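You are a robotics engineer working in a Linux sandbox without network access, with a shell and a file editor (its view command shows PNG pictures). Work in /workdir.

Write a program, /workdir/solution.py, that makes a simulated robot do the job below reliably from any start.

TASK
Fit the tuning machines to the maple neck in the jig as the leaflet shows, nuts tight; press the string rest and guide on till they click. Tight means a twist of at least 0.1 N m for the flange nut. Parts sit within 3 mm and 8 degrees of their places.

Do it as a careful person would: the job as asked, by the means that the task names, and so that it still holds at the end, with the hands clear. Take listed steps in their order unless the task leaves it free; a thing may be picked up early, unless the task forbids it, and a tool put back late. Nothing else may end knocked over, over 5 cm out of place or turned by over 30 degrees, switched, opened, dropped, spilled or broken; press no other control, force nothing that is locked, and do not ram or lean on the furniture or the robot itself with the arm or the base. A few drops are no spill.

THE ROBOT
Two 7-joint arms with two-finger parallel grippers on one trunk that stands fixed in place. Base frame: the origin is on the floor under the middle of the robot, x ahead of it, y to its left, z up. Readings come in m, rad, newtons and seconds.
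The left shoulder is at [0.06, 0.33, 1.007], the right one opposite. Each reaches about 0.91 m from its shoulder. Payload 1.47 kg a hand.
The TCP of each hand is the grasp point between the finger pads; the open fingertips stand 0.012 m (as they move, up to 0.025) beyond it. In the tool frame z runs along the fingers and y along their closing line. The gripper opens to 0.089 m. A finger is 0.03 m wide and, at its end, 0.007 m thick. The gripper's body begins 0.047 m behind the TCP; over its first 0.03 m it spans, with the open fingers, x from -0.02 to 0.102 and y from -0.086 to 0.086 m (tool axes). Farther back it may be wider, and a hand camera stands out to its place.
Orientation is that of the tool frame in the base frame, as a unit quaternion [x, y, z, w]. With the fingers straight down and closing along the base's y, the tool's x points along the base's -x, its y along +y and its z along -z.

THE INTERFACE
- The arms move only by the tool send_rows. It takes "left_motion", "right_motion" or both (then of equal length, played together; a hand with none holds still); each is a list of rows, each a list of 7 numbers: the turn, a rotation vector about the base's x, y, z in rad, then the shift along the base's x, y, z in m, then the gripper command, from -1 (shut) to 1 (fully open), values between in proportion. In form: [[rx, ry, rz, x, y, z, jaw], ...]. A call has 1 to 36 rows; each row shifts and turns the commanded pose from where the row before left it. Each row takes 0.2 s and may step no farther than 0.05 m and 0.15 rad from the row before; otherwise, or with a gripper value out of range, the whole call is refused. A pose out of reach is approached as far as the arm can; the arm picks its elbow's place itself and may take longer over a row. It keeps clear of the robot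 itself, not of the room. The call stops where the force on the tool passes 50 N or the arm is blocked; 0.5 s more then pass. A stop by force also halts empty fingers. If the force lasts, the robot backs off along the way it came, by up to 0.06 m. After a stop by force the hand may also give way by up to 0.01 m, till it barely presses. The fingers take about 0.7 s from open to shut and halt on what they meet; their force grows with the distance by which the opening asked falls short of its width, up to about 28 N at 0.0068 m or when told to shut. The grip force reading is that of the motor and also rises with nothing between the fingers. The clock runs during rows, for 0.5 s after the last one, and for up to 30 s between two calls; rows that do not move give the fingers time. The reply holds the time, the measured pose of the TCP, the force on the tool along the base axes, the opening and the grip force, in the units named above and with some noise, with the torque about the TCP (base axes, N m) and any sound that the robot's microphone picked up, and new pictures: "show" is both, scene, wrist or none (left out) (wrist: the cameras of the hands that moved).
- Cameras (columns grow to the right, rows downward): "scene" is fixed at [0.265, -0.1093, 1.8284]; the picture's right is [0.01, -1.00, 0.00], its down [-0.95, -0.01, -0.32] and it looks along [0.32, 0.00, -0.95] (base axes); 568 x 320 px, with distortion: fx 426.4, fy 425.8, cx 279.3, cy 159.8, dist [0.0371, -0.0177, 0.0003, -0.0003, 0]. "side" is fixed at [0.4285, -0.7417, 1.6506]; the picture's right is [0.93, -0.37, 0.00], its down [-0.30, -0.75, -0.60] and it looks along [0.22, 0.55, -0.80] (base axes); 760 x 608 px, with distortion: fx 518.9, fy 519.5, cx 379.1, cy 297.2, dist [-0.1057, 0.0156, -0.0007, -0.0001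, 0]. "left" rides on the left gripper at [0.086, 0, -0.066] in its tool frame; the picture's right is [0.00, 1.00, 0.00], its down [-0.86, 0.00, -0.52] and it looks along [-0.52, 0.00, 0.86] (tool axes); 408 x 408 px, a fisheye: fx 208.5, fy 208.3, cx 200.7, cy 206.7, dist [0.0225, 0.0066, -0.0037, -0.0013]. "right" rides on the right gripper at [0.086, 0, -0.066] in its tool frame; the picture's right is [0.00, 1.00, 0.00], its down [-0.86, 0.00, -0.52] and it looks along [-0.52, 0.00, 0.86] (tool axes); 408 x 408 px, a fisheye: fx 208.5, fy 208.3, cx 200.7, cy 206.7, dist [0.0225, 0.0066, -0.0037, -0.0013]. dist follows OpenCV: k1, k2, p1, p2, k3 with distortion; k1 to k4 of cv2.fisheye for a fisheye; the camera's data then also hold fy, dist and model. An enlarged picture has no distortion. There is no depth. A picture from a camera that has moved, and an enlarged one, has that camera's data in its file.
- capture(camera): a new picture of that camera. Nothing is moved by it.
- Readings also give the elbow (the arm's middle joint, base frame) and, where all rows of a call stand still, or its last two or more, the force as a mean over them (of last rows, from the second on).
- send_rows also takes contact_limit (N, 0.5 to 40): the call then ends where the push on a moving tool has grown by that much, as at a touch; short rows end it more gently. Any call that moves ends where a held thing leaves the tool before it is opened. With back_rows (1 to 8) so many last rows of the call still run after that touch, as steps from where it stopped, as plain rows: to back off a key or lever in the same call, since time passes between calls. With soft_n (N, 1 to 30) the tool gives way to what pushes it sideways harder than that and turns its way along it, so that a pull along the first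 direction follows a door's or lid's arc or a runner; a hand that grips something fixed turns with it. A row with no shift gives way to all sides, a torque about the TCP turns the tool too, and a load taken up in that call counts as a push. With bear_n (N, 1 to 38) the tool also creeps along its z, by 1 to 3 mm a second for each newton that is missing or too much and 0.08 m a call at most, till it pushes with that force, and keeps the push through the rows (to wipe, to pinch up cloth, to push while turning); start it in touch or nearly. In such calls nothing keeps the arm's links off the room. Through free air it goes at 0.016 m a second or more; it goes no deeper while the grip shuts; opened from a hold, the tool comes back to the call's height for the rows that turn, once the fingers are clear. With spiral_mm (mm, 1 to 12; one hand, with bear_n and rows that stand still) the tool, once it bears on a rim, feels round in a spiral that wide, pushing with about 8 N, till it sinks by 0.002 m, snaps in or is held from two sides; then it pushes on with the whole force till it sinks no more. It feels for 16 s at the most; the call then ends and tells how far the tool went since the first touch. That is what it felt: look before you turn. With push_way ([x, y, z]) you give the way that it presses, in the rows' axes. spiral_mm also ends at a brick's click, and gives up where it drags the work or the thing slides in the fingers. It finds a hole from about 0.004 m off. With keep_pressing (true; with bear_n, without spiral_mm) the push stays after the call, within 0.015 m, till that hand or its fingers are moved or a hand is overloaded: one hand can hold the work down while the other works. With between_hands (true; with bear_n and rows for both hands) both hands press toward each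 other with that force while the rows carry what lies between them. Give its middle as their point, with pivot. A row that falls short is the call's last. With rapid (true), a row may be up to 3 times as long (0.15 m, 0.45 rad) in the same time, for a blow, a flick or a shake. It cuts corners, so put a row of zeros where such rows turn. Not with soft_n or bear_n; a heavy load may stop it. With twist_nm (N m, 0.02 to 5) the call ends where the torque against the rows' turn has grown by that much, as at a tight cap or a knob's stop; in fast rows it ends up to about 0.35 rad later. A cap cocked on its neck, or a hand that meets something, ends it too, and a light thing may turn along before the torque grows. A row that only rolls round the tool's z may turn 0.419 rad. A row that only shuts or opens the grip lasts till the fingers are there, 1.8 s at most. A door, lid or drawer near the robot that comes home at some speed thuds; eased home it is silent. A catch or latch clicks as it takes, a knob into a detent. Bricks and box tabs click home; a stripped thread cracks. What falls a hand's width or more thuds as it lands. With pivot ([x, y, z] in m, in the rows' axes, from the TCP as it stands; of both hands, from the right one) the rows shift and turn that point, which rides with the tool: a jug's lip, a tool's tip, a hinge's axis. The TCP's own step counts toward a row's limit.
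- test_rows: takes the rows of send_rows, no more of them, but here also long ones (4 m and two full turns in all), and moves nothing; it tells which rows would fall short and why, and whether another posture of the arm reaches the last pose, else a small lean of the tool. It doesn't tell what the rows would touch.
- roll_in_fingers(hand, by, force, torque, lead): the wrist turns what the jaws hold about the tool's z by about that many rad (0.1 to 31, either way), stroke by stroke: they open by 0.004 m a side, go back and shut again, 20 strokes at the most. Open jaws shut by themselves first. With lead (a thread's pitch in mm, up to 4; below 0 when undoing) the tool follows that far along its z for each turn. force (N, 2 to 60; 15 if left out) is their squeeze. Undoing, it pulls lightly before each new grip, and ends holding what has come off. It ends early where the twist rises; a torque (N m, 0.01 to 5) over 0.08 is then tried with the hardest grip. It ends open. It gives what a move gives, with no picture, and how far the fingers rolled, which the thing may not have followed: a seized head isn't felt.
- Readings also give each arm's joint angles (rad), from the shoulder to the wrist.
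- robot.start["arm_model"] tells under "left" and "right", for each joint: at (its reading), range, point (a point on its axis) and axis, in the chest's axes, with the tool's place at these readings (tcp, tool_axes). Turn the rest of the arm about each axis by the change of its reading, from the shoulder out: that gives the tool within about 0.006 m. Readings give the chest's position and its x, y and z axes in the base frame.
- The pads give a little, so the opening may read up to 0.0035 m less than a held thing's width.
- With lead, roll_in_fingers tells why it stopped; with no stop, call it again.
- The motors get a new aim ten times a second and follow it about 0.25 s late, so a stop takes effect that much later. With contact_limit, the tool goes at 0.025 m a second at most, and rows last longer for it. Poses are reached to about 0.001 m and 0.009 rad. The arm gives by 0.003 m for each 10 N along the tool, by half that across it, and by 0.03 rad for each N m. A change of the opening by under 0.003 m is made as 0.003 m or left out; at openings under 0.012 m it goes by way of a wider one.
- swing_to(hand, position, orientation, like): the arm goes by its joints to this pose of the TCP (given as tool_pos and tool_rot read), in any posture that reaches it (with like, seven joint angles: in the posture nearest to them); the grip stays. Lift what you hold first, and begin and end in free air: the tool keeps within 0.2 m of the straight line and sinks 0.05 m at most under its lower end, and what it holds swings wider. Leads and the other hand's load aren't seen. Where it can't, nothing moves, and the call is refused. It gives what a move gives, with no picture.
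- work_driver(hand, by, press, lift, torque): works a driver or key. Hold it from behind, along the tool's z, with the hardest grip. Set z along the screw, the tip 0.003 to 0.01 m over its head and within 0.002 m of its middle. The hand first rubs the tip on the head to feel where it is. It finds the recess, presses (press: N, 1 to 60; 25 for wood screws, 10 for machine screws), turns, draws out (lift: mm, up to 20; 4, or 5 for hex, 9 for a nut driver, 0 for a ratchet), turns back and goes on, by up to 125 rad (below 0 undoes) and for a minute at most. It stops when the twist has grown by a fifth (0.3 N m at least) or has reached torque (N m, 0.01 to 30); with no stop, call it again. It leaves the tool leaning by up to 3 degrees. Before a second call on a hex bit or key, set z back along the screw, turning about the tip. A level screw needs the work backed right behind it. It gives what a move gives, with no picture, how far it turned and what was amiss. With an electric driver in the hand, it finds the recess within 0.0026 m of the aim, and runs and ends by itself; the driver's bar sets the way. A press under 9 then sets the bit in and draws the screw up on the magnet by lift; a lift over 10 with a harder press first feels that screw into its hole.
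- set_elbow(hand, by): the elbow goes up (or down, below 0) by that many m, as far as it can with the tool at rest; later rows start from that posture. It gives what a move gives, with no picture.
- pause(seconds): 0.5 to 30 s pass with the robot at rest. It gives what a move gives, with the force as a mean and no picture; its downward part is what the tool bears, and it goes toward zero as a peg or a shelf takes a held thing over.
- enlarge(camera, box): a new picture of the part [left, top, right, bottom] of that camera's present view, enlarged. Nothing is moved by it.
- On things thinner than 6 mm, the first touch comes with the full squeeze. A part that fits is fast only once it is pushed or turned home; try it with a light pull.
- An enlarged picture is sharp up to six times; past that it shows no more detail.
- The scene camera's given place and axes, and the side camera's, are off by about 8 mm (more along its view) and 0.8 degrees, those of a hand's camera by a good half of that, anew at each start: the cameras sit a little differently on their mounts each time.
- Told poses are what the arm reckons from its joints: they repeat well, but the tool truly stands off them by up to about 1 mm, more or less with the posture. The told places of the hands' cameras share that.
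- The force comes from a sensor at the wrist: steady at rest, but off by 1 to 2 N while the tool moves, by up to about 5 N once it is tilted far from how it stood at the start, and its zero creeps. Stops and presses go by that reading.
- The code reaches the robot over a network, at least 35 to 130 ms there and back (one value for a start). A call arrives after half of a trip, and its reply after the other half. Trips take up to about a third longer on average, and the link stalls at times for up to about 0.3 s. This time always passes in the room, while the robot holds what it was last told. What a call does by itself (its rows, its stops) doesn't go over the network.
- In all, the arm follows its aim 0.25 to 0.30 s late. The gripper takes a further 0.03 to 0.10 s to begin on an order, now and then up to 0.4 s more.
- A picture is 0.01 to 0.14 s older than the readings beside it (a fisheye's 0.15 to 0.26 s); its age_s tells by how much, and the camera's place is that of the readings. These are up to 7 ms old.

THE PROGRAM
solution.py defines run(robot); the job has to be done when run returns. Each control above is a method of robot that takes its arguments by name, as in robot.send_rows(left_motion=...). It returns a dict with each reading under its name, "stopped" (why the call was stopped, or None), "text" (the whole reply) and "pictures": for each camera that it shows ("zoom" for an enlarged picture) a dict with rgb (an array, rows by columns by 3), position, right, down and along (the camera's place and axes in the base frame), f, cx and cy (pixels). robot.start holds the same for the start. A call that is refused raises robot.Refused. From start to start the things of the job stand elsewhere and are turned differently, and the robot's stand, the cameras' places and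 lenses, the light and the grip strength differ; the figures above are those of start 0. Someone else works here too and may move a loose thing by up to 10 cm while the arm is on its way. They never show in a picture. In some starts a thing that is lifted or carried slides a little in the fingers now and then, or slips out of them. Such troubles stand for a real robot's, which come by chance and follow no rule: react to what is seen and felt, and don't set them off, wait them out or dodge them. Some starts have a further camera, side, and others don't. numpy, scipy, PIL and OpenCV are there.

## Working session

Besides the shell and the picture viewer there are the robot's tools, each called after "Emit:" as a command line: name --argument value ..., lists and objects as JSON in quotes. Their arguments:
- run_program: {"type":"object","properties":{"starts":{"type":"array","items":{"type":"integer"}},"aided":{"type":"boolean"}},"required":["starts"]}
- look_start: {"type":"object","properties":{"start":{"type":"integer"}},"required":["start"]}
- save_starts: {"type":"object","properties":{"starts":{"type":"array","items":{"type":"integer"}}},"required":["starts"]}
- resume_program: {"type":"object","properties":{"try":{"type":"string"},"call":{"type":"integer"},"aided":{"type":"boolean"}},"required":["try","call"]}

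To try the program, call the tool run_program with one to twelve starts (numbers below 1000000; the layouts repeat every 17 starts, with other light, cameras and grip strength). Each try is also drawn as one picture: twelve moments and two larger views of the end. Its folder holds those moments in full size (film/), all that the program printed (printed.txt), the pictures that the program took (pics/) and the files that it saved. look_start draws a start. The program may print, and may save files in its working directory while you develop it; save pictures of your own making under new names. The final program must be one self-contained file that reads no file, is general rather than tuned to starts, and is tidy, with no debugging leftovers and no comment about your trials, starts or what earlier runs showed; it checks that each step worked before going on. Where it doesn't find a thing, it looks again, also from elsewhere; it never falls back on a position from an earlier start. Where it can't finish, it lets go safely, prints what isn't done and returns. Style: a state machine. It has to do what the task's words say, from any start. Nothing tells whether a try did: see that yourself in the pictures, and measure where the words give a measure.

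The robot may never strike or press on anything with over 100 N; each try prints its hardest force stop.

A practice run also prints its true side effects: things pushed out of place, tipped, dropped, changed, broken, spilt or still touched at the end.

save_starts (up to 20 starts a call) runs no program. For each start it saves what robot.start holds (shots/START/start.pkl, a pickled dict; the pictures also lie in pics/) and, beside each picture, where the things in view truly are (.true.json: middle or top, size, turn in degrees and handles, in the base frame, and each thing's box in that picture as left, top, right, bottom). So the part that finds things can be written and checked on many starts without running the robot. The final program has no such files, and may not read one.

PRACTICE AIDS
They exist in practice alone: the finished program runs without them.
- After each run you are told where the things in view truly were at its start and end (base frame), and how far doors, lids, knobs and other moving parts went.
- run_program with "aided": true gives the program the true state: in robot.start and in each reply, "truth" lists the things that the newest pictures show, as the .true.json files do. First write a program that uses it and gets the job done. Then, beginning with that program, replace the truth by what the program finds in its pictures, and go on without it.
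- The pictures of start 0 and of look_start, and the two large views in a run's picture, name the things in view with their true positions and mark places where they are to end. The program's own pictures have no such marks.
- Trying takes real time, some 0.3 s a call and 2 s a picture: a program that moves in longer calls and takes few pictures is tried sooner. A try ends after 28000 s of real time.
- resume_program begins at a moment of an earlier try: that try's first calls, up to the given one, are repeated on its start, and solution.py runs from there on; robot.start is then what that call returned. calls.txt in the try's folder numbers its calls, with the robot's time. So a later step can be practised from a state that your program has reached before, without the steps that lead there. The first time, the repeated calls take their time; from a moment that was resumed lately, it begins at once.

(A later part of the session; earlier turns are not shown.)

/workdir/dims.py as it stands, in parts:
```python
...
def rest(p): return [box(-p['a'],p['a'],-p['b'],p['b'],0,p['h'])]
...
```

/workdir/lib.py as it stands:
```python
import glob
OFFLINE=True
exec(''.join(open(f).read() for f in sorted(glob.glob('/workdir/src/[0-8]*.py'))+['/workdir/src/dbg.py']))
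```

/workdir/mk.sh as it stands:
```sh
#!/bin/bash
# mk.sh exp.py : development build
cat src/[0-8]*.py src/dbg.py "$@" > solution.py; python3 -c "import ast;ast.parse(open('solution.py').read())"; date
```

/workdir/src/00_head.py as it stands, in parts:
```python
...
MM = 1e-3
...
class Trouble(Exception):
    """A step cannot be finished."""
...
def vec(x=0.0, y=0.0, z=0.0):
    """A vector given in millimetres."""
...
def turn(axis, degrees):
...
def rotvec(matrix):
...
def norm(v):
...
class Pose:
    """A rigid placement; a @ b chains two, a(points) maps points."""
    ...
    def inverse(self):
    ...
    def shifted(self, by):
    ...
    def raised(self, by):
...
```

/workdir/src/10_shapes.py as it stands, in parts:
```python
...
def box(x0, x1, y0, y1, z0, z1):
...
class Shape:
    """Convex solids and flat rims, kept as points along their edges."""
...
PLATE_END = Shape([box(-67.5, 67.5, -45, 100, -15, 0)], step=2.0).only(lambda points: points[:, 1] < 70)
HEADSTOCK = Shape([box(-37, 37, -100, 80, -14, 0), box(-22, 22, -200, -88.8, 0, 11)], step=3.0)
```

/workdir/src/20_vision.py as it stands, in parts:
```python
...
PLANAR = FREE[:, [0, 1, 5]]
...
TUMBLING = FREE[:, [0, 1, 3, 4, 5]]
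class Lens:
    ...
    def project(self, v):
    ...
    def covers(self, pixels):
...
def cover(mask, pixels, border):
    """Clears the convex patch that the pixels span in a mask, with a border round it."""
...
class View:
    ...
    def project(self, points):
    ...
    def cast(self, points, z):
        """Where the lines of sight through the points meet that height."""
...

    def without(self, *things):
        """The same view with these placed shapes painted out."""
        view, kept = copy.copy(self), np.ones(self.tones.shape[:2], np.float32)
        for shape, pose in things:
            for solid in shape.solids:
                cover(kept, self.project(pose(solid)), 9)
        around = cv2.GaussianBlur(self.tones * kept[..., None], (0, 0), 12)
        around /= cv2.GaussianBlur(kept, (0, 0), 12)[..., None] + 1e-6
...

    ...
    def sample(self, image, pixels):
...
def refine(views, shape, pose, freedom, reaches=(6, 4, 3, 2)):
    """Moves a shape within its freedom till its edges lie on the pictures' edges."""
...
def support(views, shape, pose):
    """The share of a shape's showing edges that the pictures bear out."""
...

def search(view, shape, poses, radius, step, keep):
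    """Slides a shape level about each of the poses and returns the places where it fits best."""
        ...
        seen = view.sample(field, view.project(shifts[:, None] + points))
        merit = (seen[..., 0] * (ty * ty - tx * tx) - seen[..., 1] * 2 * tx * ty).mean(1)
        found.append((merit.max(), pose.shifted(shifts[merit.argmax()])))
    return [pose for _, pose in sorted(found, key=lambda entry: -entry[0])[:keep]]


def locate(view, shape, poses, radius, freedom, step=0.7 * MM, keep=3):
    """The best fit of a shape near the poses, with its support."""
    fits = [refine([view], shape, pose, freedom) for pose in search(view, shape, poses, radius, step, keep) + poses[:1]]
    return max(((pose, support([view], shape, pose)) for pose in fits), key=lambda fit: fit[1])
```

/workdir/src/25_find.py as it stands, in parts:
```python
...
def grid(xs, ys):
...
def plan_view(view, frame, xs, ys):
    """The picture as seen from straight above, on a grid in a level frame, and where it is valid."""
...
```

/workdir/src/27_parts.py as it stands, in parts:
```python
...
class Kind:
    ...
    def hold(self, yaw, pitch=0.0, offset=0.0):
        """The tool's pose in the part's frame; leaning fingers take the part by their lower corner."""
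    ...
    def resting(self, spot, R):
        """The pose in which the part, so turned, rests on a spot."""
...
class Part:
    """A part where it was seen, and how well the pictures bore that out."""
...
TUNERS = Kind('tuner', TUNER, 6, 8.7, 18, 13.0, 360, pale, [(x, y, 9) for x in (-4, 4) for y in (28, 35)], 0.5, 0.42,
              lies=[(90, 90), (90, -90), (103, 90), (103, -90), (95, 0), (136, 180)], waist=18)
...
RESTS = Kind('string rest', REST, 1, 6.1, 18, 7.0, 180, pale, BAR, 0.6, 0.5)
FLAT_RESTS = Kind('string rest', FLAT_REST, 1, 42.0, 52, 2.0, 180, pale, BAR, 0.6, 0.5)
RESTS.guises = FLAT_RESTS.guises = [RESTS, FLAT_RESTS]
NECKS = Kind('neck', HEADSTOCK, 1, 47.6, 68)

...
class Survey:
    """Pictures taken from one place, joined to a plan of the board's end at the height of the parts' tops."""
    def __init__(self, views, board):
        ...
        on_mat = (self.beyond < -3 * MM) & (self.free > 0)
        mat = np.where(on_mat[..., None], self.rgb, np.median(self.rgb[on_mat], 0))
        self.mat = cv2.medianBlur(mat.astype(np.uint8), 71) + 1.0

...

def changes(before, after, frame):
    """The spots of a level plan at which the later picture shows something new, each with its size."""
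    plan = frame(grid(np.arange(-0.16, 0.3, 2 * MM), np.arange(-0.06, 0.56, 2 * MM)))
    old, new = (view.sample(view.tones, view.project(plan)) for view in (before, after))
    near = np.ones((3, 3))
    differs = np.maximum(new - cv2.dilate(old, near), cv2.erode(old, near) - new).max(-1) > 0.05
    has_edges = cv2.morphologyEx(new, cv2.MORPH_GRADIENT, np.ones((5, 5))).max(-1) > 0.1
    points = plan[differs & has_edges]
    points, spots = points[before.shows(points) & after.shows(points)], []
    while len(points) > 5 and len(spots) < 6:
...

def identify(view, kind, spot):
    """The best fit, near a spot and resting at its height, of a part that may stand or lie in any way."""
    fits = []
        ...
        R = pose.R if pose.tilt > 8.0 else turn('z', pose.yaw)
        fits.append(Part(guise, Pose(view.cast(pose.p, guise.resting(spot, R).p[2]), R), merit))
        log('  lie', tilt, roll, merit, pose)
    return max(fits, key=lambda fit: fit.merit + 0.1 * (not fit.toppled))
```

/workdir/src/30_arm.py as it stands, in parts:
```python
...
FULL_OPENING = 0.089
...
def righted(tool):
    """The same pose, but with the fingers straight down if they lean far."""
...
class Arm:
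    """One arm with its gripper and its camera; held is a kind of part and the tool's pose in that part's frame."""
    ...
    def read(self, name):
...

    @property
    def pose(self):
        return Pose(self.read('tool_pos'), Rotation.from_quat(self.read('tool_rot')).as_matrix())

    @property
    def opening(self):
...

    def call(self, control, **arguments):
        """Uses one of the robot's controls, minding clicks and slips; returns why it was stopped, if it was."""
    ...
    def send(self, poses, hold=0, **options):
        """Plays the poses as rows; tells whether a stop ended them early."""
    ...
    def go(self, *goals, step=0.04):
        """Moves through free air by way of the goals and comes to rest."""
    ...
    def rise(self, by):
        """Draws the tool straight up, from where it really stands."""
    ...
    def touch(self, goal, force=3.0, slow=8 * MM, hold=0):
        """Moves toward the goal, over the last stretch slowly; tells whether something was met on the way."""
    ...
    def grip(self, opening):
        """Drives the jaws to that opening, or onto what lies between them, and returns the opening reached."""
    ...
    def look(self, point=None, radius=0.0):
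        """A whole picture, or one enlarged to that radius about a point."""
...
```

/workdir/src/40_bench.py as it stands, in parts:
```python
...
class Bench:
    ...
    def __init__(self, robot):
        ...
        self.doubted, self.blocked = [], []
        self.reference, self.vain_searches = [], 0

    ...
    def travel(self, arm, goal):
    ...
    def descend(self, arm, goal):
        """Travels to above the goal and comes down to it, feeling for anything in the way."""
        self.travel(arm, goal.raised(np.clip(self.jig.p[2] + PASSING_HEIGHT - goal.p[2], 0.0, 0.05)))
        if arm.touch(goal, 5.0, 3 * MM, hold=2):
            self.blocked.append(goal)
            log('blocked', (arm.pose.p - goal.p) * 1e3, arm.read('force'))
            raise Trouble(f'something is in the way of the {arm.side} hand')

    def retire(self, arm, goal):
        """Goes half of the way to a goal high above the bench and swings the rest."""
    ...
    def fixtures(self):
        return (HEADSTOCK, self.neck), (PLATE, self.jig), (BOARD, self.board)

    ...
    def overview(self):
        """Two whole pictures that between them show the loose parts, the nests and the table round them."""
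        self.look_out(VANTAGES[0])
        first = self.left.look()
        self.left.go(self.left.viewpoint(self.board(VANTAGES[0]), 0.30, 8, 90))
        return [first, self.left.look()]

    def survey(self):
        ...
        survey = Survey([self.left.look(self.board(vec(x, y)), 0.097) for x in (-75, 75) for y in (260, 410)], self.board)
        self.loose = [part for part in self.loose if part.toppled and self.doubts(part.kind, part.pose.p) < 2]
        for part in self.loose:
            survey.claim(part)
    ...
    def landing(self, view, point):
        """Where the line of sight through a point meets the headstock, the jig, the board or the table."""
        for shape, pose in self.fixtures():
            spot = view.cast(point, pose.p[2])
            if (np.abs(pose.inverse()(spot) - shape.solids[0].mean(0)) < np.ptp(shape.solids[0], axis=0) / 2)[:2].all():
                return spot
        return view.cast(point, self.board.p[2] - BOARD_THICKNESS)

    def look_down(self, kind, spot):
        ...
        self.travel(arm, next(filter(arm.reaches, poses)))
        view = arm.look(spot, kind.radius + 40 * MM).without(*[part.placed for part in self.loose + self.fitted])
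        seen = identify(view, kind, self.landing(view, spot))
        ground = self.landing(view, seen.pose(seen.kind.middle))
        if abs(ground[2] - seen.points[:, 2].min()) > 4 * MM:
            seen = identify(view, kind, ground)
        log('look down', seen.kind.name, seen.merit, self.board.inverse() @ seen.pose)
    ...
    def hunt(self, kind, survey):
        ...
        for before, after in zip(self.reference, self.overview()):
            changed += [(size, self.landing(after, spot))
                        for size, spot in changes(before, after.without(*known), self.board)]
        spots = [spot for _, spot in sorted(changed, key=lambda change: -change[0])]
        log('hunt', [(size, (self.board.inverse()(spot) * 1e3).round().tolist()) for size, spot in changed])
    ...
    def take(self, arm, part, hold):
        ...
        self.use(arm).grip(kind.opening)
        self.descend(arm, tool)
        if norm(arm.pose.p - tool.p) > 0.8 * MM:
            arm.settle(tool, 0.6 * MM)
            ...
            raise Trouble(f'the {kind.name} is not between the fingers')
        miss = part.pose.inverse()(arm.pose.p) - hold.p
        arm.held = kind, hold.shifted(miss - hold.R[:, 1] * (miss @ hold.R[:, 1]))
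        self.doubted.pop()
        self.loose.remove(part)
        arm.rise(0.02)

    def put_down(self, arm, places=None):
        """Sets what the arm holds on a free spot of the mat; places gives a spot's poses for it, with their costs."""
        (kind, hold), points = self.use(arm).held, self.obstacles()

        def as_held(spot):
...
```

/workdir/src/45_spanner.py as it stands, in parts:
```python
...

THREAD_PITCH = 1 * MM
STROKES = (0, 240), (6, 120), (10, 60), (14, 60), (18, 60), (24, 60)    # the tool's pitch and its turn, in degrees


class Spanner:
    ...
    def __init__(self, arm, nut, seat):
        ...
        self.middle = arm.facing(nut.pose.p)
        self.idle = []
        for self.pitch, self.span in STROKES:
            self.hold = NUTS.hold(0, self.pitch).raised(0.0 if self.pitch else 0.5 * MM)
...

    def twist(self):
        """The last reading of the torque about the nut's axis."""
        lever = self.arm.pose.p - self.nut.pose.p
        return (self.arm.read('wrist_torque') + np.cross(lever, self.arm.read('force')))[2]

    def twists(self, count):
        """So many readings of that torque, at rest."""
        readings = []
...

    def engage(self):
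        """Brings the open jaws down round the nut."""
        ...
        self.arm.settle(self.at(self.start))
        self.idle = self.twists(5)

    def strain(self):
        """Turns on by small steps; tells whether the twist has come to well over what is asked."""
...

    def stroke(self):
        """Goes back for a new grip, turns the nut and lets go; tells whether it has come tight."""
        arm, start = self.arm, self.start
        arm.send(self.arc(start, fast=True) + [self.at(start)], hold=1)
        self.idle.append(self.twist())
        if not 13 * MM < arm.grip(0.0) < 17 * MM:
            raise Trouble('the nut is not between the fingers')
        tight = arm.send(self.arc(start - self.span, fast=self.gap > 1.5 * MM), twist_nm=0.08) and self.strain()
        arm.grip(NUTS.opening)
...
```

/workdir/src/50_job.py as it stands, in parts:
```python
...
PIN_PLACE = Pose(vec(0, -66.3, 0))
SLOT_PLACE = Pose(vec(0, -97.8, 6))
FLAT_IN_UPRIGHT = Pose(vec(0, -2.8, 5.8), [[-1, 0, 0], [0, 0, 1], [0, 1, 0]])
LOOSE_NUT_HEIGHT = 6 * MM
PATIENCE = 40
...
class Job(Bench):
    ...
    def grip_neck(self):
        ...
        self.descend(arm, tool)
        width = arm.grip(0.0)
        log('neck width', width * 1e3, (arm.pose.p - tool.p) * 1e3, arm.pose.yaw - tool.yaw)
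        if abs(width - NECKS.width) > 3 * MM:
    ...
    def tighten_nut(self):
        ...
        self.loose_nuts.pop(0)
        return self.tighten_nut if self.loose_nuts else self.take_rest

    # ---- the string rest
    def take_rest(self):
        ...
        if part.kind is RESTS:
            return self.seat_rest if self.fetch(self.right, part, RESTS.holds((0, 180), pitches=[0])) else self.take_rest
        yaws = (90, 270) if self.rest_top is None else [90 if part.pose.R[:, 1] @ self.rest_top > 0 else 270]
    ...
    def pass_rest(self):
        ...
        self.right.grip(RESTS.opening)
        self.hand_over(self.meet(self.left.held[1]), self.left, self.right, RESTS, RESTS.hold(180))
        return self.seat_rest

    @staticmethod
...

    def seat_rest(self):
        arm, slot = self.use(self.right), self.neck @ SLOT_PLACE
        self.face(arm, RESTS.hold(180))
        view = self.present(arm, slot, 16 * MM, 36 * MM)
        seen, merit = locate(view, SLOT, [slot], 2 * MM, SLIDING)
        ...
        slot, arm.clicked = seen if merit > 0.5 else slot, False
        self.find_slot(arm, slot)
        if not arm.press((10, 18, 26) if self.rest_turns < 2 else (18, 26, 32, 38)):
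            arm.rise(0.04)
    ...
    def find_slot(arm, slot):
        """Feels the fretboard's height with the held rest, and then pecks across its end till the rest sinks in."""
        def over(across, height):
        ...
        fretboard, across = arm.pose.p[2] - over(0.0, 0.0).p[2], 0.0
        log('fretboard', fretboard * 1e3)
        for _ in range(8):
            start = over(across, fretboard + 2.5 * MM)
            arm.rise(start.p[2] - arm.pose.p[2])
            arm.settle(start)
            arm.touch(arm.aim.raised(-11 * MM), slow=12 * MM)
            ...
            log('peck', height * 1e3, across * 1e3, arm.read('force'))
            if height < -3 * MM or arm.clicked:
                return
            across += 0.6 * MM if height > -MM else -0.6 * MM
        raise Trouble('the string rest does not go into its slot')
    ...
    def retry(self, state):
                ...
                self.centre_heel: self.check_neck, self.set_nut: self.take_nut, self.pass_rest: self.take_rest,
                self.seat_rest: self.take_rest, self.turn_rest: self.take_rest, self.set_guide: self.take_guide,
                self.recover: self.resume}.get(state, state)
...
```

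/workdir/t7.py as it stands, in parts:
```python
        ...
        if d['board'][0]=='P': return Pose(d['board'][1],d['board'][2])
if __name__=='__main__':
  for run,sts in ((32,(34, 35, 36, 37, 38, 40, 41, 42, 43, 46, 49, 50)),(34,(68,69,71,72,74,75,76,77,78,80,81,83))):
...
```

View /workdir/pics/a.png

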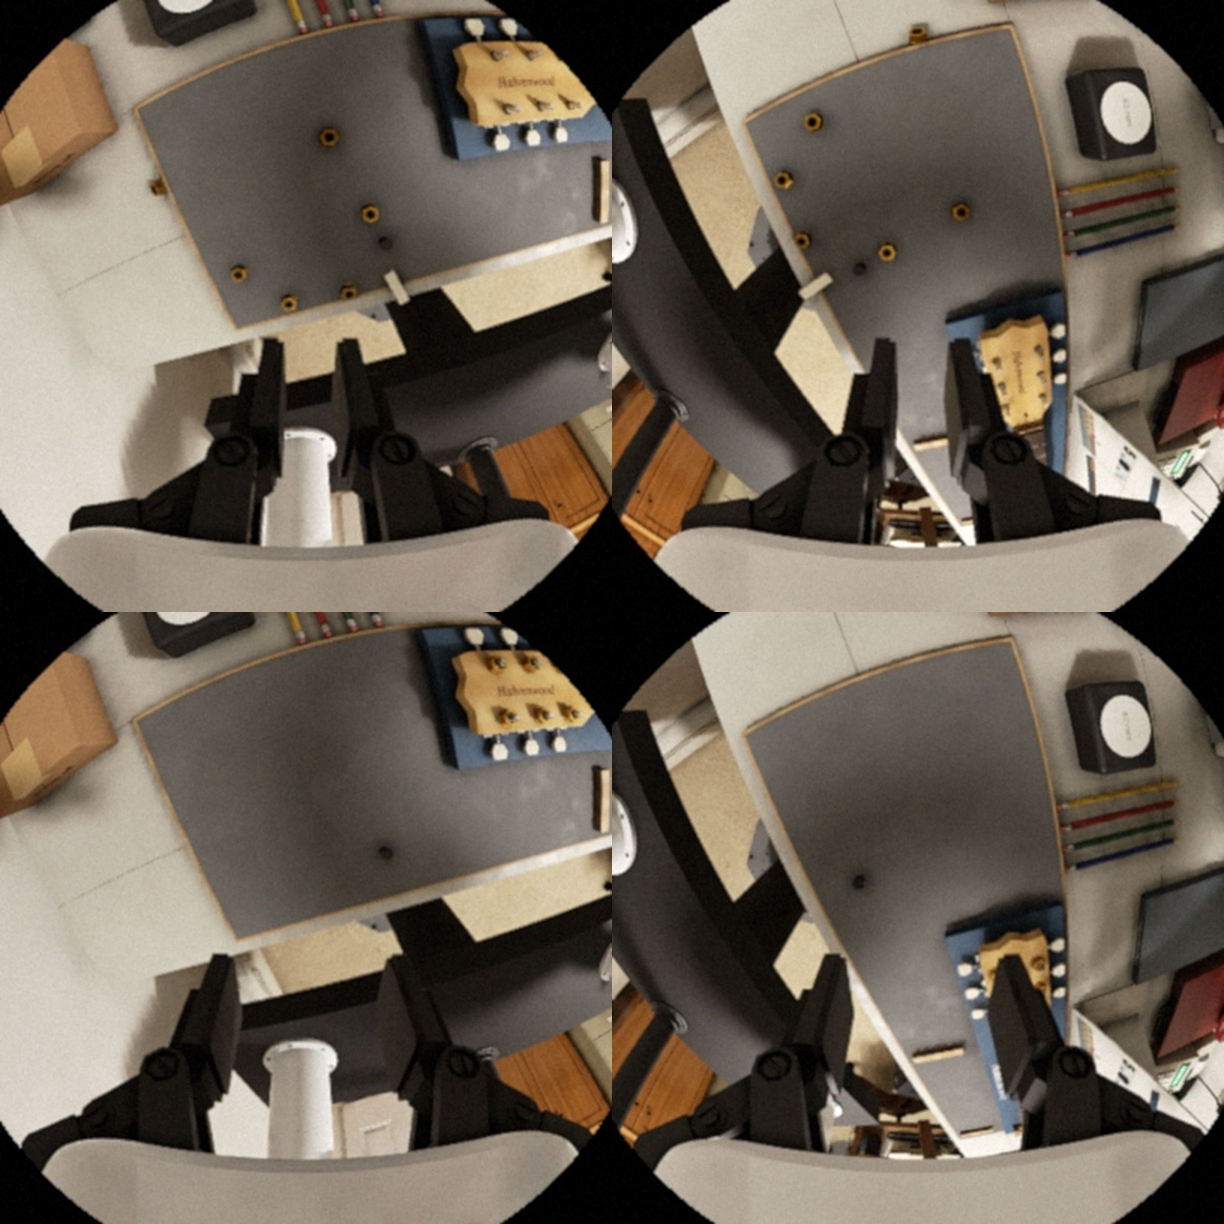

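```bash
cd /workdir; cp -r src src_v2; python3 - <<'PY'
import re
def sub(f, a, b):
    s = open(f).read()
    assert s.count(a) == 1, (f, s.count(a), a)
    open(f, 'w').write(s.replace(a, b))

# --- spanner
f = 'src/45_spanner.py'
sub(f, "        self.idle = []\n", "")
s = open(f).read()
i, j = s.index('    def twist(self):'), s.index('    def engage(self):')
s = s[:i] + '''    def twist(self):
        """The torque about the nut's axis, as a mean at rest."""
        self.arm.call('pause', seconds=0.5)
        lever = self.arm.pose.p - self.nut.pose.p
        return (self.arm.read('wrist_torque') + np.cross(lever, self.arm.read('force')))[2]

''' + s[j:]
i, j = s.index('    def strain(self):'), s.index('    def stroke(self):')
s = s[:i] + '''    def strain(self, idle):
        """Turns on by small steps till the twist has twice stood well over what is asked; tells whether it is tight."""
        twists = [0.0, 0.0]
        while len(twists) < 16 and sorted(twists)[-2] < 1.35 * TIGHT:
            self.arm.send([self.at(self.yaw - 2.0)])
            twists.append(self.twist() - idle)
        log('strain', np.array(twists[2:]) * 100, 'idle', idle * 100, 'gap', self.gap * 1e3, 'width', self.arm.opening * 1e3)
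        return sorted(twists)[-2] > 1.1 * TIGHT

''' + s[j:]
open(f, 'w').write(s)
sub(f, "        self.idle = self.twists(5)\n", "")
sub(f, """ + [self.at(start)], hold=1)
        self.idle.append(self.twist())
""", """ + [self.at(start)])
        idle = self.twist()
""")
sub(f, "and self.strain()", "and self.strain(idle)")
sub(f, "THREAD_PITCH = 1 * MM\n", "THREAD_PITCH = 1 * MM\nTIGHT = 0.1\n")

# --- parts
f = 'src/27_parts.py'
sub(f, '''def changes(before, after, frame):
    """The spots of a level plan at which the later picture shows something new, each with its size."""
    plan = frame(grid(np.arange(-0.16, 0.3, 2 * MM), np.arange(-0.06, 0.56, 2 * MM)))
    old, new = (view.sample(view.tones, view.project(plan)) for view in (before, after))
    near = np.ones((3, 3))
    differs = np.maximum(new - cv2.dilate(old, near), cv2.erode(old, near) - new).max(-1) > 0.05
    has_edges = cv2.morphologyEx(new, cv2.MORPH_GRADIENT, np.ones((5, 5))).max(-1) > 0.1
    points = plan[differs & has_edges]
''', '''def changes(before, after, frame, known):
    """The spots of a level plan at which the later picture shows something new but the known shapes, with their sizes."""
    plan = frame(grid(np.arange(-0.16, 0.3, 2 * MM), np.arange(-0.2, 0.56, 2 * MM)))
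    old, new = (view.sample(view.tones, view.project(plan)) for view in (before, after))
    near = np.ones((3, 3))
    differs = np.maximum(new - cv2.dilate(old, near), cv2.erode(old, near) - new).max(-1) > 0.05
    has_edges = cv2.morphologyEx(new, cv2.MORPH_GRADIENT, np.ones((5, 5))).max(-1) > 0.1
    points = plan[differs & has_edges & (after.sample(after.uncovered(known), after.project(plan)) > 0.5)]
''')
sub(f, '''def identify(view, kind, spot):
''', '''def tinted(view, part, mat):
    """The share of the part's patch that shows its telling colour."""
    patch, line = part.pose(part.kind.patch), np.arange(-40, 41) * MM
    rgb, _ = plan_view(view, Pose(patch.mean(0)), line, line)
    i, j, _ = np.round((patch - patch.mean(0)) / MM).astype(int).T + 40
    return part.kind.colour(rgb, mat)[i, j].mean()


def identify(view, kind, spot, mat):
''')
sub(f, '''        fits.append(Part(guise, Pose(view.cast(pose.p, guise.resting(spot, R).p[2]), R), merit))
        log('  lie', tilt, roll, merit, pose)
''', '''        fits.append(Part(guise, Pose(view.cast(pose.p, guise.resting(spot, R).p[2]), R)))
        fits[-1].merit = merit * min(1.0, 0.5 + tinted(view, fits[-1], mat))
        log('  lie', tilt, roll, merit, tinted(view, fits[-1], mat), pose)
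''')
sub(f, '''        mat = np.where(on_mat[..., None], self.rgb, np.median(self.rgb[on_mat], 0))
''', '''        self.hue = np.median(self.rgb[on_mat], 0)
        mat = np.where(on_mat[..., None], self.rgb, self.hue)
''')

f = 'src/20_vision.py'
sub(f, '''    def without(self, *things):
        """The same view with these placed shapes painted out."""
        view, kept = copy.copy(self), np.ones(self.tones.shape[:2], np.float32)
        for shape, pose in things:
            for solid in shape.solids:
                cover(kept, self.project(pose(solid)), 9)
''', '''    def uncovered(self, things):
        """A mask of the pixels that lie clear of these placed shapes."""
        mask = np.ones(self.tones.shape[:2], np.float32)
        for shape, pose in things:
            for solid in shape.solids:
                cover(mask, self.project(pose(solid)), 9)
        return mask

    def without(self, things):
        """The same view with these placed shapes painted out."""
        view, kept = copy.copy(self), self.uncovered(things)
''')

f = 'src/10_shapes.py'
sub(f, "HEADSTOCK = Shape([box(-37, 37, -100, 80, -14, 0), box(-22, 22, -200, -88.8, 0, 11)], step=3.0)",
       "NECK = Shape([box(-24, 24, -520, -88.8, 0, 11), box(-37, 37, -100, 80, -14, 0)], step=3.0)")
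sub('src/27_parts.py', "'neck', HEADSTOCK", "'neck', NECK")

# --- bench
f = 'src/40_bench.py'
sub(f, "(HEADSTOCK, self.neck)", "(NECK, self.neck)")
sub(f, "self.reference, self.vain_searches = [], 0", "self.reference, self.mat, self.vain_searches = [], None, 0")
sub(f, '''        """Two whole pictures that between them show the loose parts, the nests and the table round them."""
        self.look_out(VANTAGES[0])
        first = self.left.look()
        self.left.go(self.left.viewpoint(self.board(VANTAGES[0]), 0.30, 8, 90))
        return [first, self.left.look()]
''', '''        """Whole pictures that between them show the loose parts, the jig and the table round them."""
        self.look_out(VANTAGES[0])
        views = [self.left.look()]
        for vantage, winding in (VANTAGES[0], 90), (vec(50, 70), 0):
            self.left.go(self.left.viewpoint(self.board(vantage), 0.30, 8, winding))
            views.append(self.left.look())
        return views
''')
sub(f, '''        self.loose = [part for part in self.loose if part.toppled and self.doubts(part.kind, part.pose.p) < 2]
''', '''        self.mat = survey.hue
        self.loose = [part for part in self.loose if part.toppled and self.doubts(part.kind, part.pose.p) < 2]
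''')
sub(f, '''        """Where the line of sight through a point meets the headstock, the jig, the board or the table."""
        for shape, pose in self.fixtures():
            spot = view.cast(point, pose.p[2])
            if (np.abs(pose.inverse()(spot) - shape.solids[0].mean(0)) < np.ptp(shape.solids[0], axis=0) / 2)[:2].all():
                return spot
''', '''        """Where the line of sight through a point meets the neck, the jig, the board or the table."""
        for shape, pose in self.fixtures():
            for solid in shape.solids:
                spot = view.cast(point, pose.p[2] + solid[:, 2].max())
                if (np.abs(pose.inverse()(spot) - solid.mean(0)) < np.ptp(solid, axis=0) / 2)[:2].all():
                    return spot
''')
sub(f, ".without(*[part.placed for part in self.loose + self.fitted])", ".without([part.placed for part in self.loose + self.fitted])")
sub(f, "identify(view, kind, self.landing(view, spot))", "identify(view, kind, self.landing(view, spot), self.mat)")
sub(f, "identify(view, kind, ground)", "identify(view, kind, ground, self.mat)")
sub(f, '''            changed += [(size, self.landing(after, spot))
                        for size, spot in changes(before, after.without(*known), self.board)]
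''', '''            changed += [(size, self.landing(after, spot)) for size, spot in changes(before, after, self.board, known)]
''')
sub(f, '''        width = arm.grip(0.0)
        log('take',''', '''        unladen, width = arm.read('force')[2], arm.grip(0.0)
        log('take',''')
sub(f, '''        miss = part.pose.inverse()(arm.pose.p) - hold.p
        arm.held = kind, hold.shifted(miss - hold.R[:, 1] * (miss @ hold.R[:, 1]))
        self.doubted.pop()
        self.loose.remove(part)
        arm.rise(0.02)
''', '''        miss = part.pose.inverse()(arm.pose.p) - hold.p
        arm.rise(4 * MM)
        log('weight', unladen - arm.read('force')[2])
        if unladen - arm.read('force')[2] > 1.8:
            arm.go(tool)
            raise Trouble(f'the fingers hold something heavier than the {kind.name}')
        arm.held = kind, hold.shifted(miss - hold.R[:, 1] * (miss @ hold.R[:, 1]))
        self.doubted.pop()
        self.loose.remove(part)
''')

# --- job
f = 'src/50_job.py'
sub(f, "        return self.tighten_nut if self.loose_nuts else self.take_rest\n",
'''        if self.loose_nuts:
            return self.tighten_nut
        self.reference = self.overview()
        return self.take_rest
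''')
sub(f, "return self.seat_rest if self.fetch(self.right", "return self.adjust_rest if self.fetch(self.right")
sub(f, '''self.left, self.right, RESTS, RESTS.hold(180))
        return self.seat_rest
''', '''self.left, self.right, RESTS, RESTS.hold(180).raised(-4 * MM))
        return self.adjust_rest
''')
sub(f, '''    def seat_rest(self):
        arm, slot = self.use(self.right), self.neck @ SLOT_PLACE
        self.face(arm, RESTS.hold(180))
''', '''    def adjust_rest(self):
        """Stands the rest on the fretboard and takes it anew, level and at the height that the slot needs."""
        arm, place = self.use(self.right), self.neck @ FRETBOARD_PLACE
        self.face(arm, RESTS.hold(180))
        self.descend(arm, (place @ arm.held[1]).raised(14 * MM))
        arm.touch(arm.aim.raised(-18 * MM), slow=18 * MM)
        log('stood', (arm.pose.p - (place @ arm.held[1]).p) * 1e3, 'width', arm.opening * 1e3)
        arm.grip(13 * MM)
        arm.held, tool = None, place @ RESTS.hold(180)
        arm.go(tool)
        log('regrip', (arm.pose.p - tool.p) * 1e3)
        if abs(arm.grip(0.0) - RESTS.width) > 1.5 * MM:
            raise Trouble('the string rest is not between the fingers')
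        arm.held = RESTS, RESTS.hold(180).raised(arm.pose.p[2] - tool.p[2])
        return self.seat_rest

    def seat_rest(self):
        arm, slot = self.right, self.neck @ SLOT_PLACE
''')
sub(f, '''        self.find_slot(arm, slot)
        if not arm.press''', '''        if not self.find_slot(arm, slot):
            return self.adjust_rest
        if not arm.press''')
sub(f, '''        """Feels the fretboard's height with the held rest, and then pecks across its end till the rest sinks in."""''',
       '''        """Pecks across the fretboard's end till the held rest sinks in; tells False if it has slid in the fingers."""''')
sub(f, '''        log('fretboard', fretboard * 1e3)
''', '''        log('fretboard', fretboard * 1e3)
        if abs(fretboard - 5 * MM) > 1.6 * MM:
            arm.rise(6 * MM)
            return False
''')
sub(f, '''            if height < -3 * MM or arm.clicked:
                return
''', '''            if height < -3 * MM or arm.clicked:
                return True
''')
sub(f, "SLOT_PLACE = Pose(vec(0, -97.8, 6))\n", "SLOT_PLACE = Pose(vec(0, -97.8, 6))\nFRETBOARD_PLACE = Pose(vec(0, -116, 11))\n")
sub(f, "self.seat_rest: self.take_rest, self.turn_rest", "self.adjust_rest: self.take_rest, self.seat_rest: self.take_rest,\n                self.turn_rest")
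PY
grep -n "HEADSTOCK" src/*.py; python3 -c "import lib"
```

```text
(no output)
```

```bash
cd /workdir; python3 - <<'PY'
def sub(f, a, b):
    s = open(f).read()
    assert s.count(a) == 1, (f, s.count(a), a)
    open(f, 'w').write(s.replace(a, b))
f = 'src/40_bench.py'
sub(f, '''        """Travels to above the goal and comes down to it, feeling for anything in the way."""
        self.travel(arm, goal.raised(np.clip(self.jig.p[2] + PASSING_HEIGHT - goal.p[2], 0.0, 0.05)))
''', '''        """Comes down to the goal from above, feeling for anything in the way; returns the hand's load in free air."""
        self.travel(arm, goal.raised(np.clip(self.jig.p[2] + PASSING_HEIGHT - goal.p[2], 0.0, 0.05)))
        load = arm.load
''')
sub(f, '''            raise Trouble(f'something is in the way of the {arm.side} hand')
''', '''            raise Trouble(f'something is in the way of the {arm.side} hand')
        return load
''')
sub(f, "        self.descend(arm, tool)\n", "        unladen = self.descend(arm, tool)\n")
sub(f, "unladen, width = arm.read('force')[2], arm.grip(0.0)", "width = arm.grip(0.0)")
sub(f, """        log('weight', unladen - arm.read('force')[2])
        if unladen - arm.read('force')[2] > 1.8:""", """        log('weight', arm.load - unladen)
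        if arm.load - unladen > 1.8:""")
sub('src/30_arm.py', '''    def call(self, control''', '''    @property
    def load(self):
        return -self.read('force')[2]

    def call(self, control''')
PY
cat > t9.py <<'PY'
from lib import *
import pickle
class J: pass
def state(folder, call):
    name, d = pickle.load(open('/workdir/runs/%s/s%04d.pkl' % (folder, call), 'rb'))
    j = Bench.__new__(Bench); j.left, j.right = J(), J()
    d = {k: v for k, v in d.items() if k not in ('reference', 'resume')}
    _restore(j, d); return j
from lib import _restore
if __name__ == '__main__':
    j = state('037_start69', 1251)
    sv = Survey([load(37, n) for n in range(137, 141)], j.board); j.mat = sv.hue
    known = [p.placed for p in j.loose + j.fitted]
    for a, b in (76, 141), (77, 142):
        print([(s, (j.board.inverse()(j.landing(load(37, b), p)) * 1e3).round().tolist()) for s, p in changes(load(37, a), load(37, b), j.board, known)])
    ims = []
    for n, spot in (143, (80, 79, 41)), (144, (69, 158, 41)), (145, (86, 118, 41)), (146, (31, 30, 41)), (146, (55, 2, 52)):
        view = load(37, n).without(known); spot = j.board(vec(*spot))
        seen = identify(view, RESTS, j.landing(view, spot), j.mat)
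        print(n, seen.merit, seen.kind is RESTS, j.board.inverse() @ seen.pose)
        ims.append(overlay(view, seen.placed, sc=1))
    Image.fromarray(np.hstack(ims[1:])).save('pics/a.png')
PY
python3 t9.py
```

```text
[(52, [-149.0, 265.0, -9.0]), (44, [50.0, 465.0, -9.0]), (21, [-126.0, 320.0, 0.0]), (5, [-162.0, 520.0, -9.0])]
[(51, [-151.0, 263.0, -9.0]), (44, [51.0, 470.0, -9.0]), (18, [-127.0, 321.0, 0.0]), (2, [-164.0, 194.0, -9.0])]
   0 c0 v0   lie 0 0 0.46 0.00 <[558.3, -36.4, 800.4] yaw 90.0 tilt 0.0>
   0 c0 v0   lie 0 0 0.35 0.00 <[564.6, -62.0, 800.4] yaw 89.7 tilt 0.0>
143 0.22935496989393347 True <[92.9, 104.2, 41.0] yaw 89.8 tilt 0.0>
   0 c0 v0   lie 0 0 0.44 0.00 <[550.3, 35.4, 800.4] yaw 0.0 tilt 0.0>
   0 c0 v0   lie 0 0 0.48 0.00 <[534.1, 45.8, 800.4] yaw -0.0 tilt 0.0>
144 0.24157867687339651 False <[68.9, 186.5, 41.0] yaw -0.1 tilt 0.0>
   0 c0 v0   lie 0 0 0.52 0.00 <[559.1, -13.8, 800.4] yaw 90.0 tilt 0.0>
   0 c0 v0   lie 0 0 0.34 0.00 <[565.5, -21.9, 800.4] yaw 90.4 tilt 0.0>
145 0.25902974241381566 True <[93.7, 126.7, 41.0] yaw 89.9 tilt 0.0>
   0 c0 v0   lie 0 0 0.60 0.00 <[519.6, -126.9, 800.4] yaw -0.4 tilt 0.0>
   0 c0 v0   lie 0 0 0.31 0.00 <[516.9, -130.8, 800.4] yaw 1.9 tilt 0.0>
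146 0.3024659193264346 True <[54.0, 13.7, 41.0] yaw -0.5 tilt 0.0>
   0 c0 v0   lie 0 0 0.64 1.00 <[520.2, -139.6, 811.4] yaw 0.2 tilt 0.0>
   0 c0 v0   lie 0 0 0.68 0.00 <[520.1, -130.2, 811.4] yaw 0.5 tilt 0.0>
146 0.6434938395578648 True <[54.6, 1.1, 52.0] yaw 0.1 tilt 0.0>
```

View /workdir/pics/a.png

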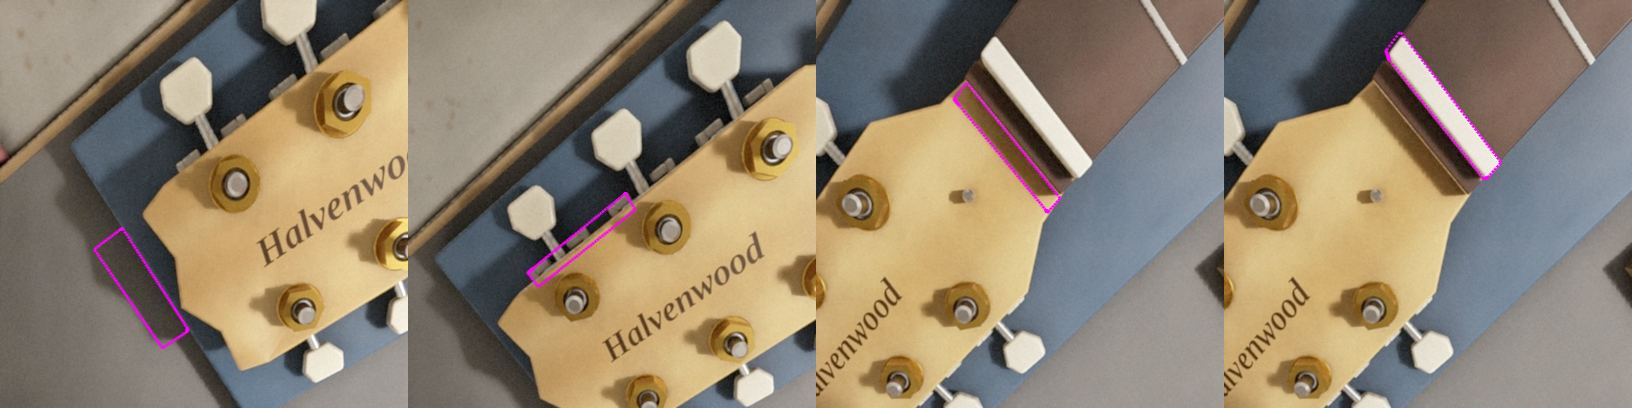

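```bash
cd /workdir; python3 - <<'PY'
def sub(f, a, b):
    s = open(f).read()
    assert s.count(a) == 1, (f, s.count(a), a)
    open(f, 'w').write(s.replace(a, b))
f = 'src/20_vision.py'
sub(f, "def search(view, shape, poses, radius, step, keep):", "def search(view, shape, poses, radius, step, keep, favour):")
sub(f, "- seen[..., 1] * 2 * tx * ty).mean(1)\n", "- seen[..., 1] * 2 * tx * ty).mean(1) * favour(pose, shifts)\n")
sub(f, '''def locate(view, shape, poses, radius, freedom, step=0.7 * MM, keep=3):
    """The best fit of a shape near the poses, with its support."""
    fits = [refine([view], shape, pose, freedom) for pose in search(view, shape, poses, radius, step, keep) + poses[:1]]
    return max(((pose, support([view], shape, pose)) for pose in fits), key=lambda fit: fit[1])
''', '''def locate(view, shape, poses, radius, freedom, step=0.7 * MM, keep=3, favour=lambda pose, shifts: 1.0):
    """The best fit of a shape near the poses, with its support; favour weighs a pose, so shifted, by other signs."""
    starts = search(view, shape, poses, radius, step, keep, favour) + poses[:1]
    fits = [refine([view], shape, pose, freedom) for pose in starts]
    return max(((pose, support([view], shape, pose) * favour(pose, vec())) for pose in fits), key=lambda fit: fit[1])
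''')
f = 'src/27_parts.py'
s = open(f).read()
i = s.index('def tinted(')
s = s[:i] + '''def identify(view, kind, spot, mat):
    """The best fit, near a spot and resting at its height, of a part that may stand or lie in any way."""
    frame, line = Pose(spot + vec(z=8)), np.arange(-90, 91) * MM
    coloured = kind.colour(plan_view(view, frame, line, line)[0], mat)

    def favour(pose, shifts):
        patch = view.cast(shifts[..., None, :] + pose(kind.patch), frame.p[2])
        i, j, _ = np.round((patch - frame.p) / MM).astype(int).clip(-90, 90).T + 90
        return np.minimum(1.0, 0.5 + coloured[i, j].mean(0))

    fits = []
    for guise, (tilt, roll) in itertools.product(kind.guises, [(0, 0), *kind.lies]):
        yaws = range(0, (kind.period or 1) if tilt % 180 == 0 else 360, 10)
        turns = [turn('z', yaw) @ turn('x', tilt) @ turn('z', roll) for yaw in yaws]
        poses = [guise.resting(spot - R @ guise.middle * [1, 1, 0], R) for R in turns]
        pose, merit = locate(view, guise.shape, poses, 28 * MM, TUMBLING if kind is TUNERS else PLANAR, MM, 3, favour)
        R = pose.R if pose.tilt > 8.0 else turn('z', pose.yaw)
        fits.append(Part(guise, Pose(view.cast(pose.p, guise.resting(spot, R).p[2]), R), merit))
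        log('  lie', tilt, roll, merit, favour(pose, vec()), pose)
    return max(fits, key=lambda fit: fit.merit + 0.1 * (not fit.toppled))

'''
open(f, 'w').write(s)
PY
time python3 t9.py | grep -v "^\["; cat > t10.py <<'PY'
from t9 import *
j = state('037_start69', 281)
sv = Survey([load(37, n) for n in range(84, 88)], j.board); j.mat = sv.hue
import time
view = load(37, 89)
for p in j.loose:
    if view.lens.covers(view.project(p.pose.p)):
        t = time.time()
        seen = identify(view, p.kind, j.landing(view, p.pose.p), j.mat)
        print(p.kind.name, seen.merit, p.pose.inverse() @ seen.pose, time.time() - t)
PY
python3 t10.py
```

```text
   0 c0 v0   lie 0 0 0.16 0.83 <[568.6, -56.2, 800.4] yaw 72.7 tilt 0.0>
   0 c0 v0   lie 0 0 0.18 0.50 <[564.6, -62.0, 800.4] yaw 89.7 tilt 0.0>
143 0.1757240968818659 False <[99.1, 78.5, 41.0] yaw 89.6 tilt 0.0>
   0 c0 v0   lie 0 0 0.22 0.50 <[550.3, 35.4, 800.4] yaw 0.0 tilt 0.0>
   0 c0 v0   lie 0 0 0.24 0.50 <[534.1, 45.8, 800.4] yaw -0.0 tilt 0.0>
144 0.24157867687339651 False <[68.9, 186.5, 41.0] yaw -0.1 tilt 0.0>
   0 c0 v0   lie 0 0 0.16 0.72 <[568.4, -25.8, 800.4] yaw 90.0 tilt 0.0>
   0 c0 v0   lie 0 0 0.37 0.83 <[579.6, -28.1, 800.4] yaw 90.1 tilt 0.0>
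145 0.37062521571467355 False <[114.3, 112.5, 41.0] yaw 90.0 tilt 0.0>
   0 c0 v0   lie 0 0 0.30 0.50 <[519.6, -126.9, 800.4] yaw -0.4 tilt 0.0>
   0 c0 v0   lie 0 0 0.42 1.00 <[501.2, -138.6, 800.4] yaw 0.4 tilt 0.0>
146 0.4220652572183641 False <[35.6, 2.1, 41.0] yaw 0.2 tilt 0.0>
   0 c0 v0   lie 0 0 0.64 1.00 <[520.2, -139.6, 811.4] yaw 0.2 tilt 0.0>
   0 c0 v0   lie 0 0 0.43 1.00 <[520.3, -137.6, 811.4] yaw -1.2 tilt 0.0>
146 0.6434938395578648 True <[54.6, 1.1, 52.0] yaw 0.1 tilt 0.0>
   0 c0 v0   lie 0 0 0.92 1.00 <[387.8, 130.8, 759.4] yaw 0.1 tilt 0.0>
   0 c0 v0   lie 86 0 0.33 1.00 <[388.7, 136.3, 764.9] yaw -1.5 tilt 86.0>
   0 c0 v0   lie 180 0 0.66 1.00 <[387.2, 130.9, 770.8] yaw 178.3 tilt 180.0>
string guide 0.919308 <[0.2, -0.4, 0.0] yaw -0.0 tilt 0.0> 0.9316427707672119
real	0m5.044s
user	0m5.047s
sys	0m0.379s
```

```bash
cd /workdir; cat > drop.py <<'PY'


# ---- development only: deliberate drops, and only some nuts tightened
DROP = {'tuner': 0.25, 'nut': 0.25, 'string rest': 0.35, 'string guide': 0.6}
MOST = {'tuner': 2, 'nut': 2, 'string rest': 1, 'string guide': 1}
TIGHTEN = 1
_R = {}
_take = Bench.take
def take(self, arm, part, hold):
    _take(self, arm, part, hold)
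    rng = _R.setdefault('rng', np.random.default_rng(int(self.jig.p[0] * 1e7) % 100003))
    name = part.kind.name
    _R['armed'] = MOST[name] > 0 and not part.toppled and rng.random() < DROP[name]
Bench.take = take
_travel = Arm.travel
def travel(self, goal, height):
    if not (self.held and _R.get('armed') and norm(goal.p - self.aim.p) > 0.06):
        return _travel(self, goal, height)
    if self.held[0] is FLAT_RESTS and _R['rng'].random() < 0.5:
        return _travel(self, goal, height)
    _R['armed'] = False
    MOST[self.held[0].name] -= 1
    first, last = (pose.raised(max(0.0, height - pose.p[2])) for pose in (self.aim, goal))
    poses = []
    for g in first, righted(first), righted(last), last:
        poses += self.path(poses[-1] if poses else self.aim, g)
    k = int(_R['rng'].integers(2, len(poses) + 1))
    if k > 30:
        self.send(poses[:k - 20]); poses, k = poses[k - 20:], 20
    path = [self.aim] + poses[:k + 3]
    kind, self.held = self.held[0], None
    wide = 2 * (kind.width + 0.008) / FULL_OPENING - 1
    rows = [[*rotvec(b.R @ a.R.T).tolist(), *(b.p - a.p).tolist(), -1.0 if i < k - 1 else wide] for i, (a, b) in enumerate(zip(path, path[1:]))]
    self.call('send_rows', **{f'{self.side}_motion': rows + [[0, 0, 0, 0, 0, 0, wide]] * 2})
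    self.aim, self.jaw = self.pose, wide
    log('DROPPED', kind.name, _STATE['job'].board.inverse() @ path[min(k, len(path) - 1)])
    raise Trouble(f'dropped the {kind.name}')
Arm.travel = travel
_tighten = Job.tighten_nut
def tighten_nut(self):
    if len(self.loose_nuts) <= 6 - TIGHTEN:
        self.loose_nuts, self.reference = [], self.overview()
        return self.take_rest
    return _tighten(self)
Job.tighten_nut = tighten_nut
PY
./mk.sh drop.py
```

```text
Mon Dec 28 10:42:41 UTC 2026
```

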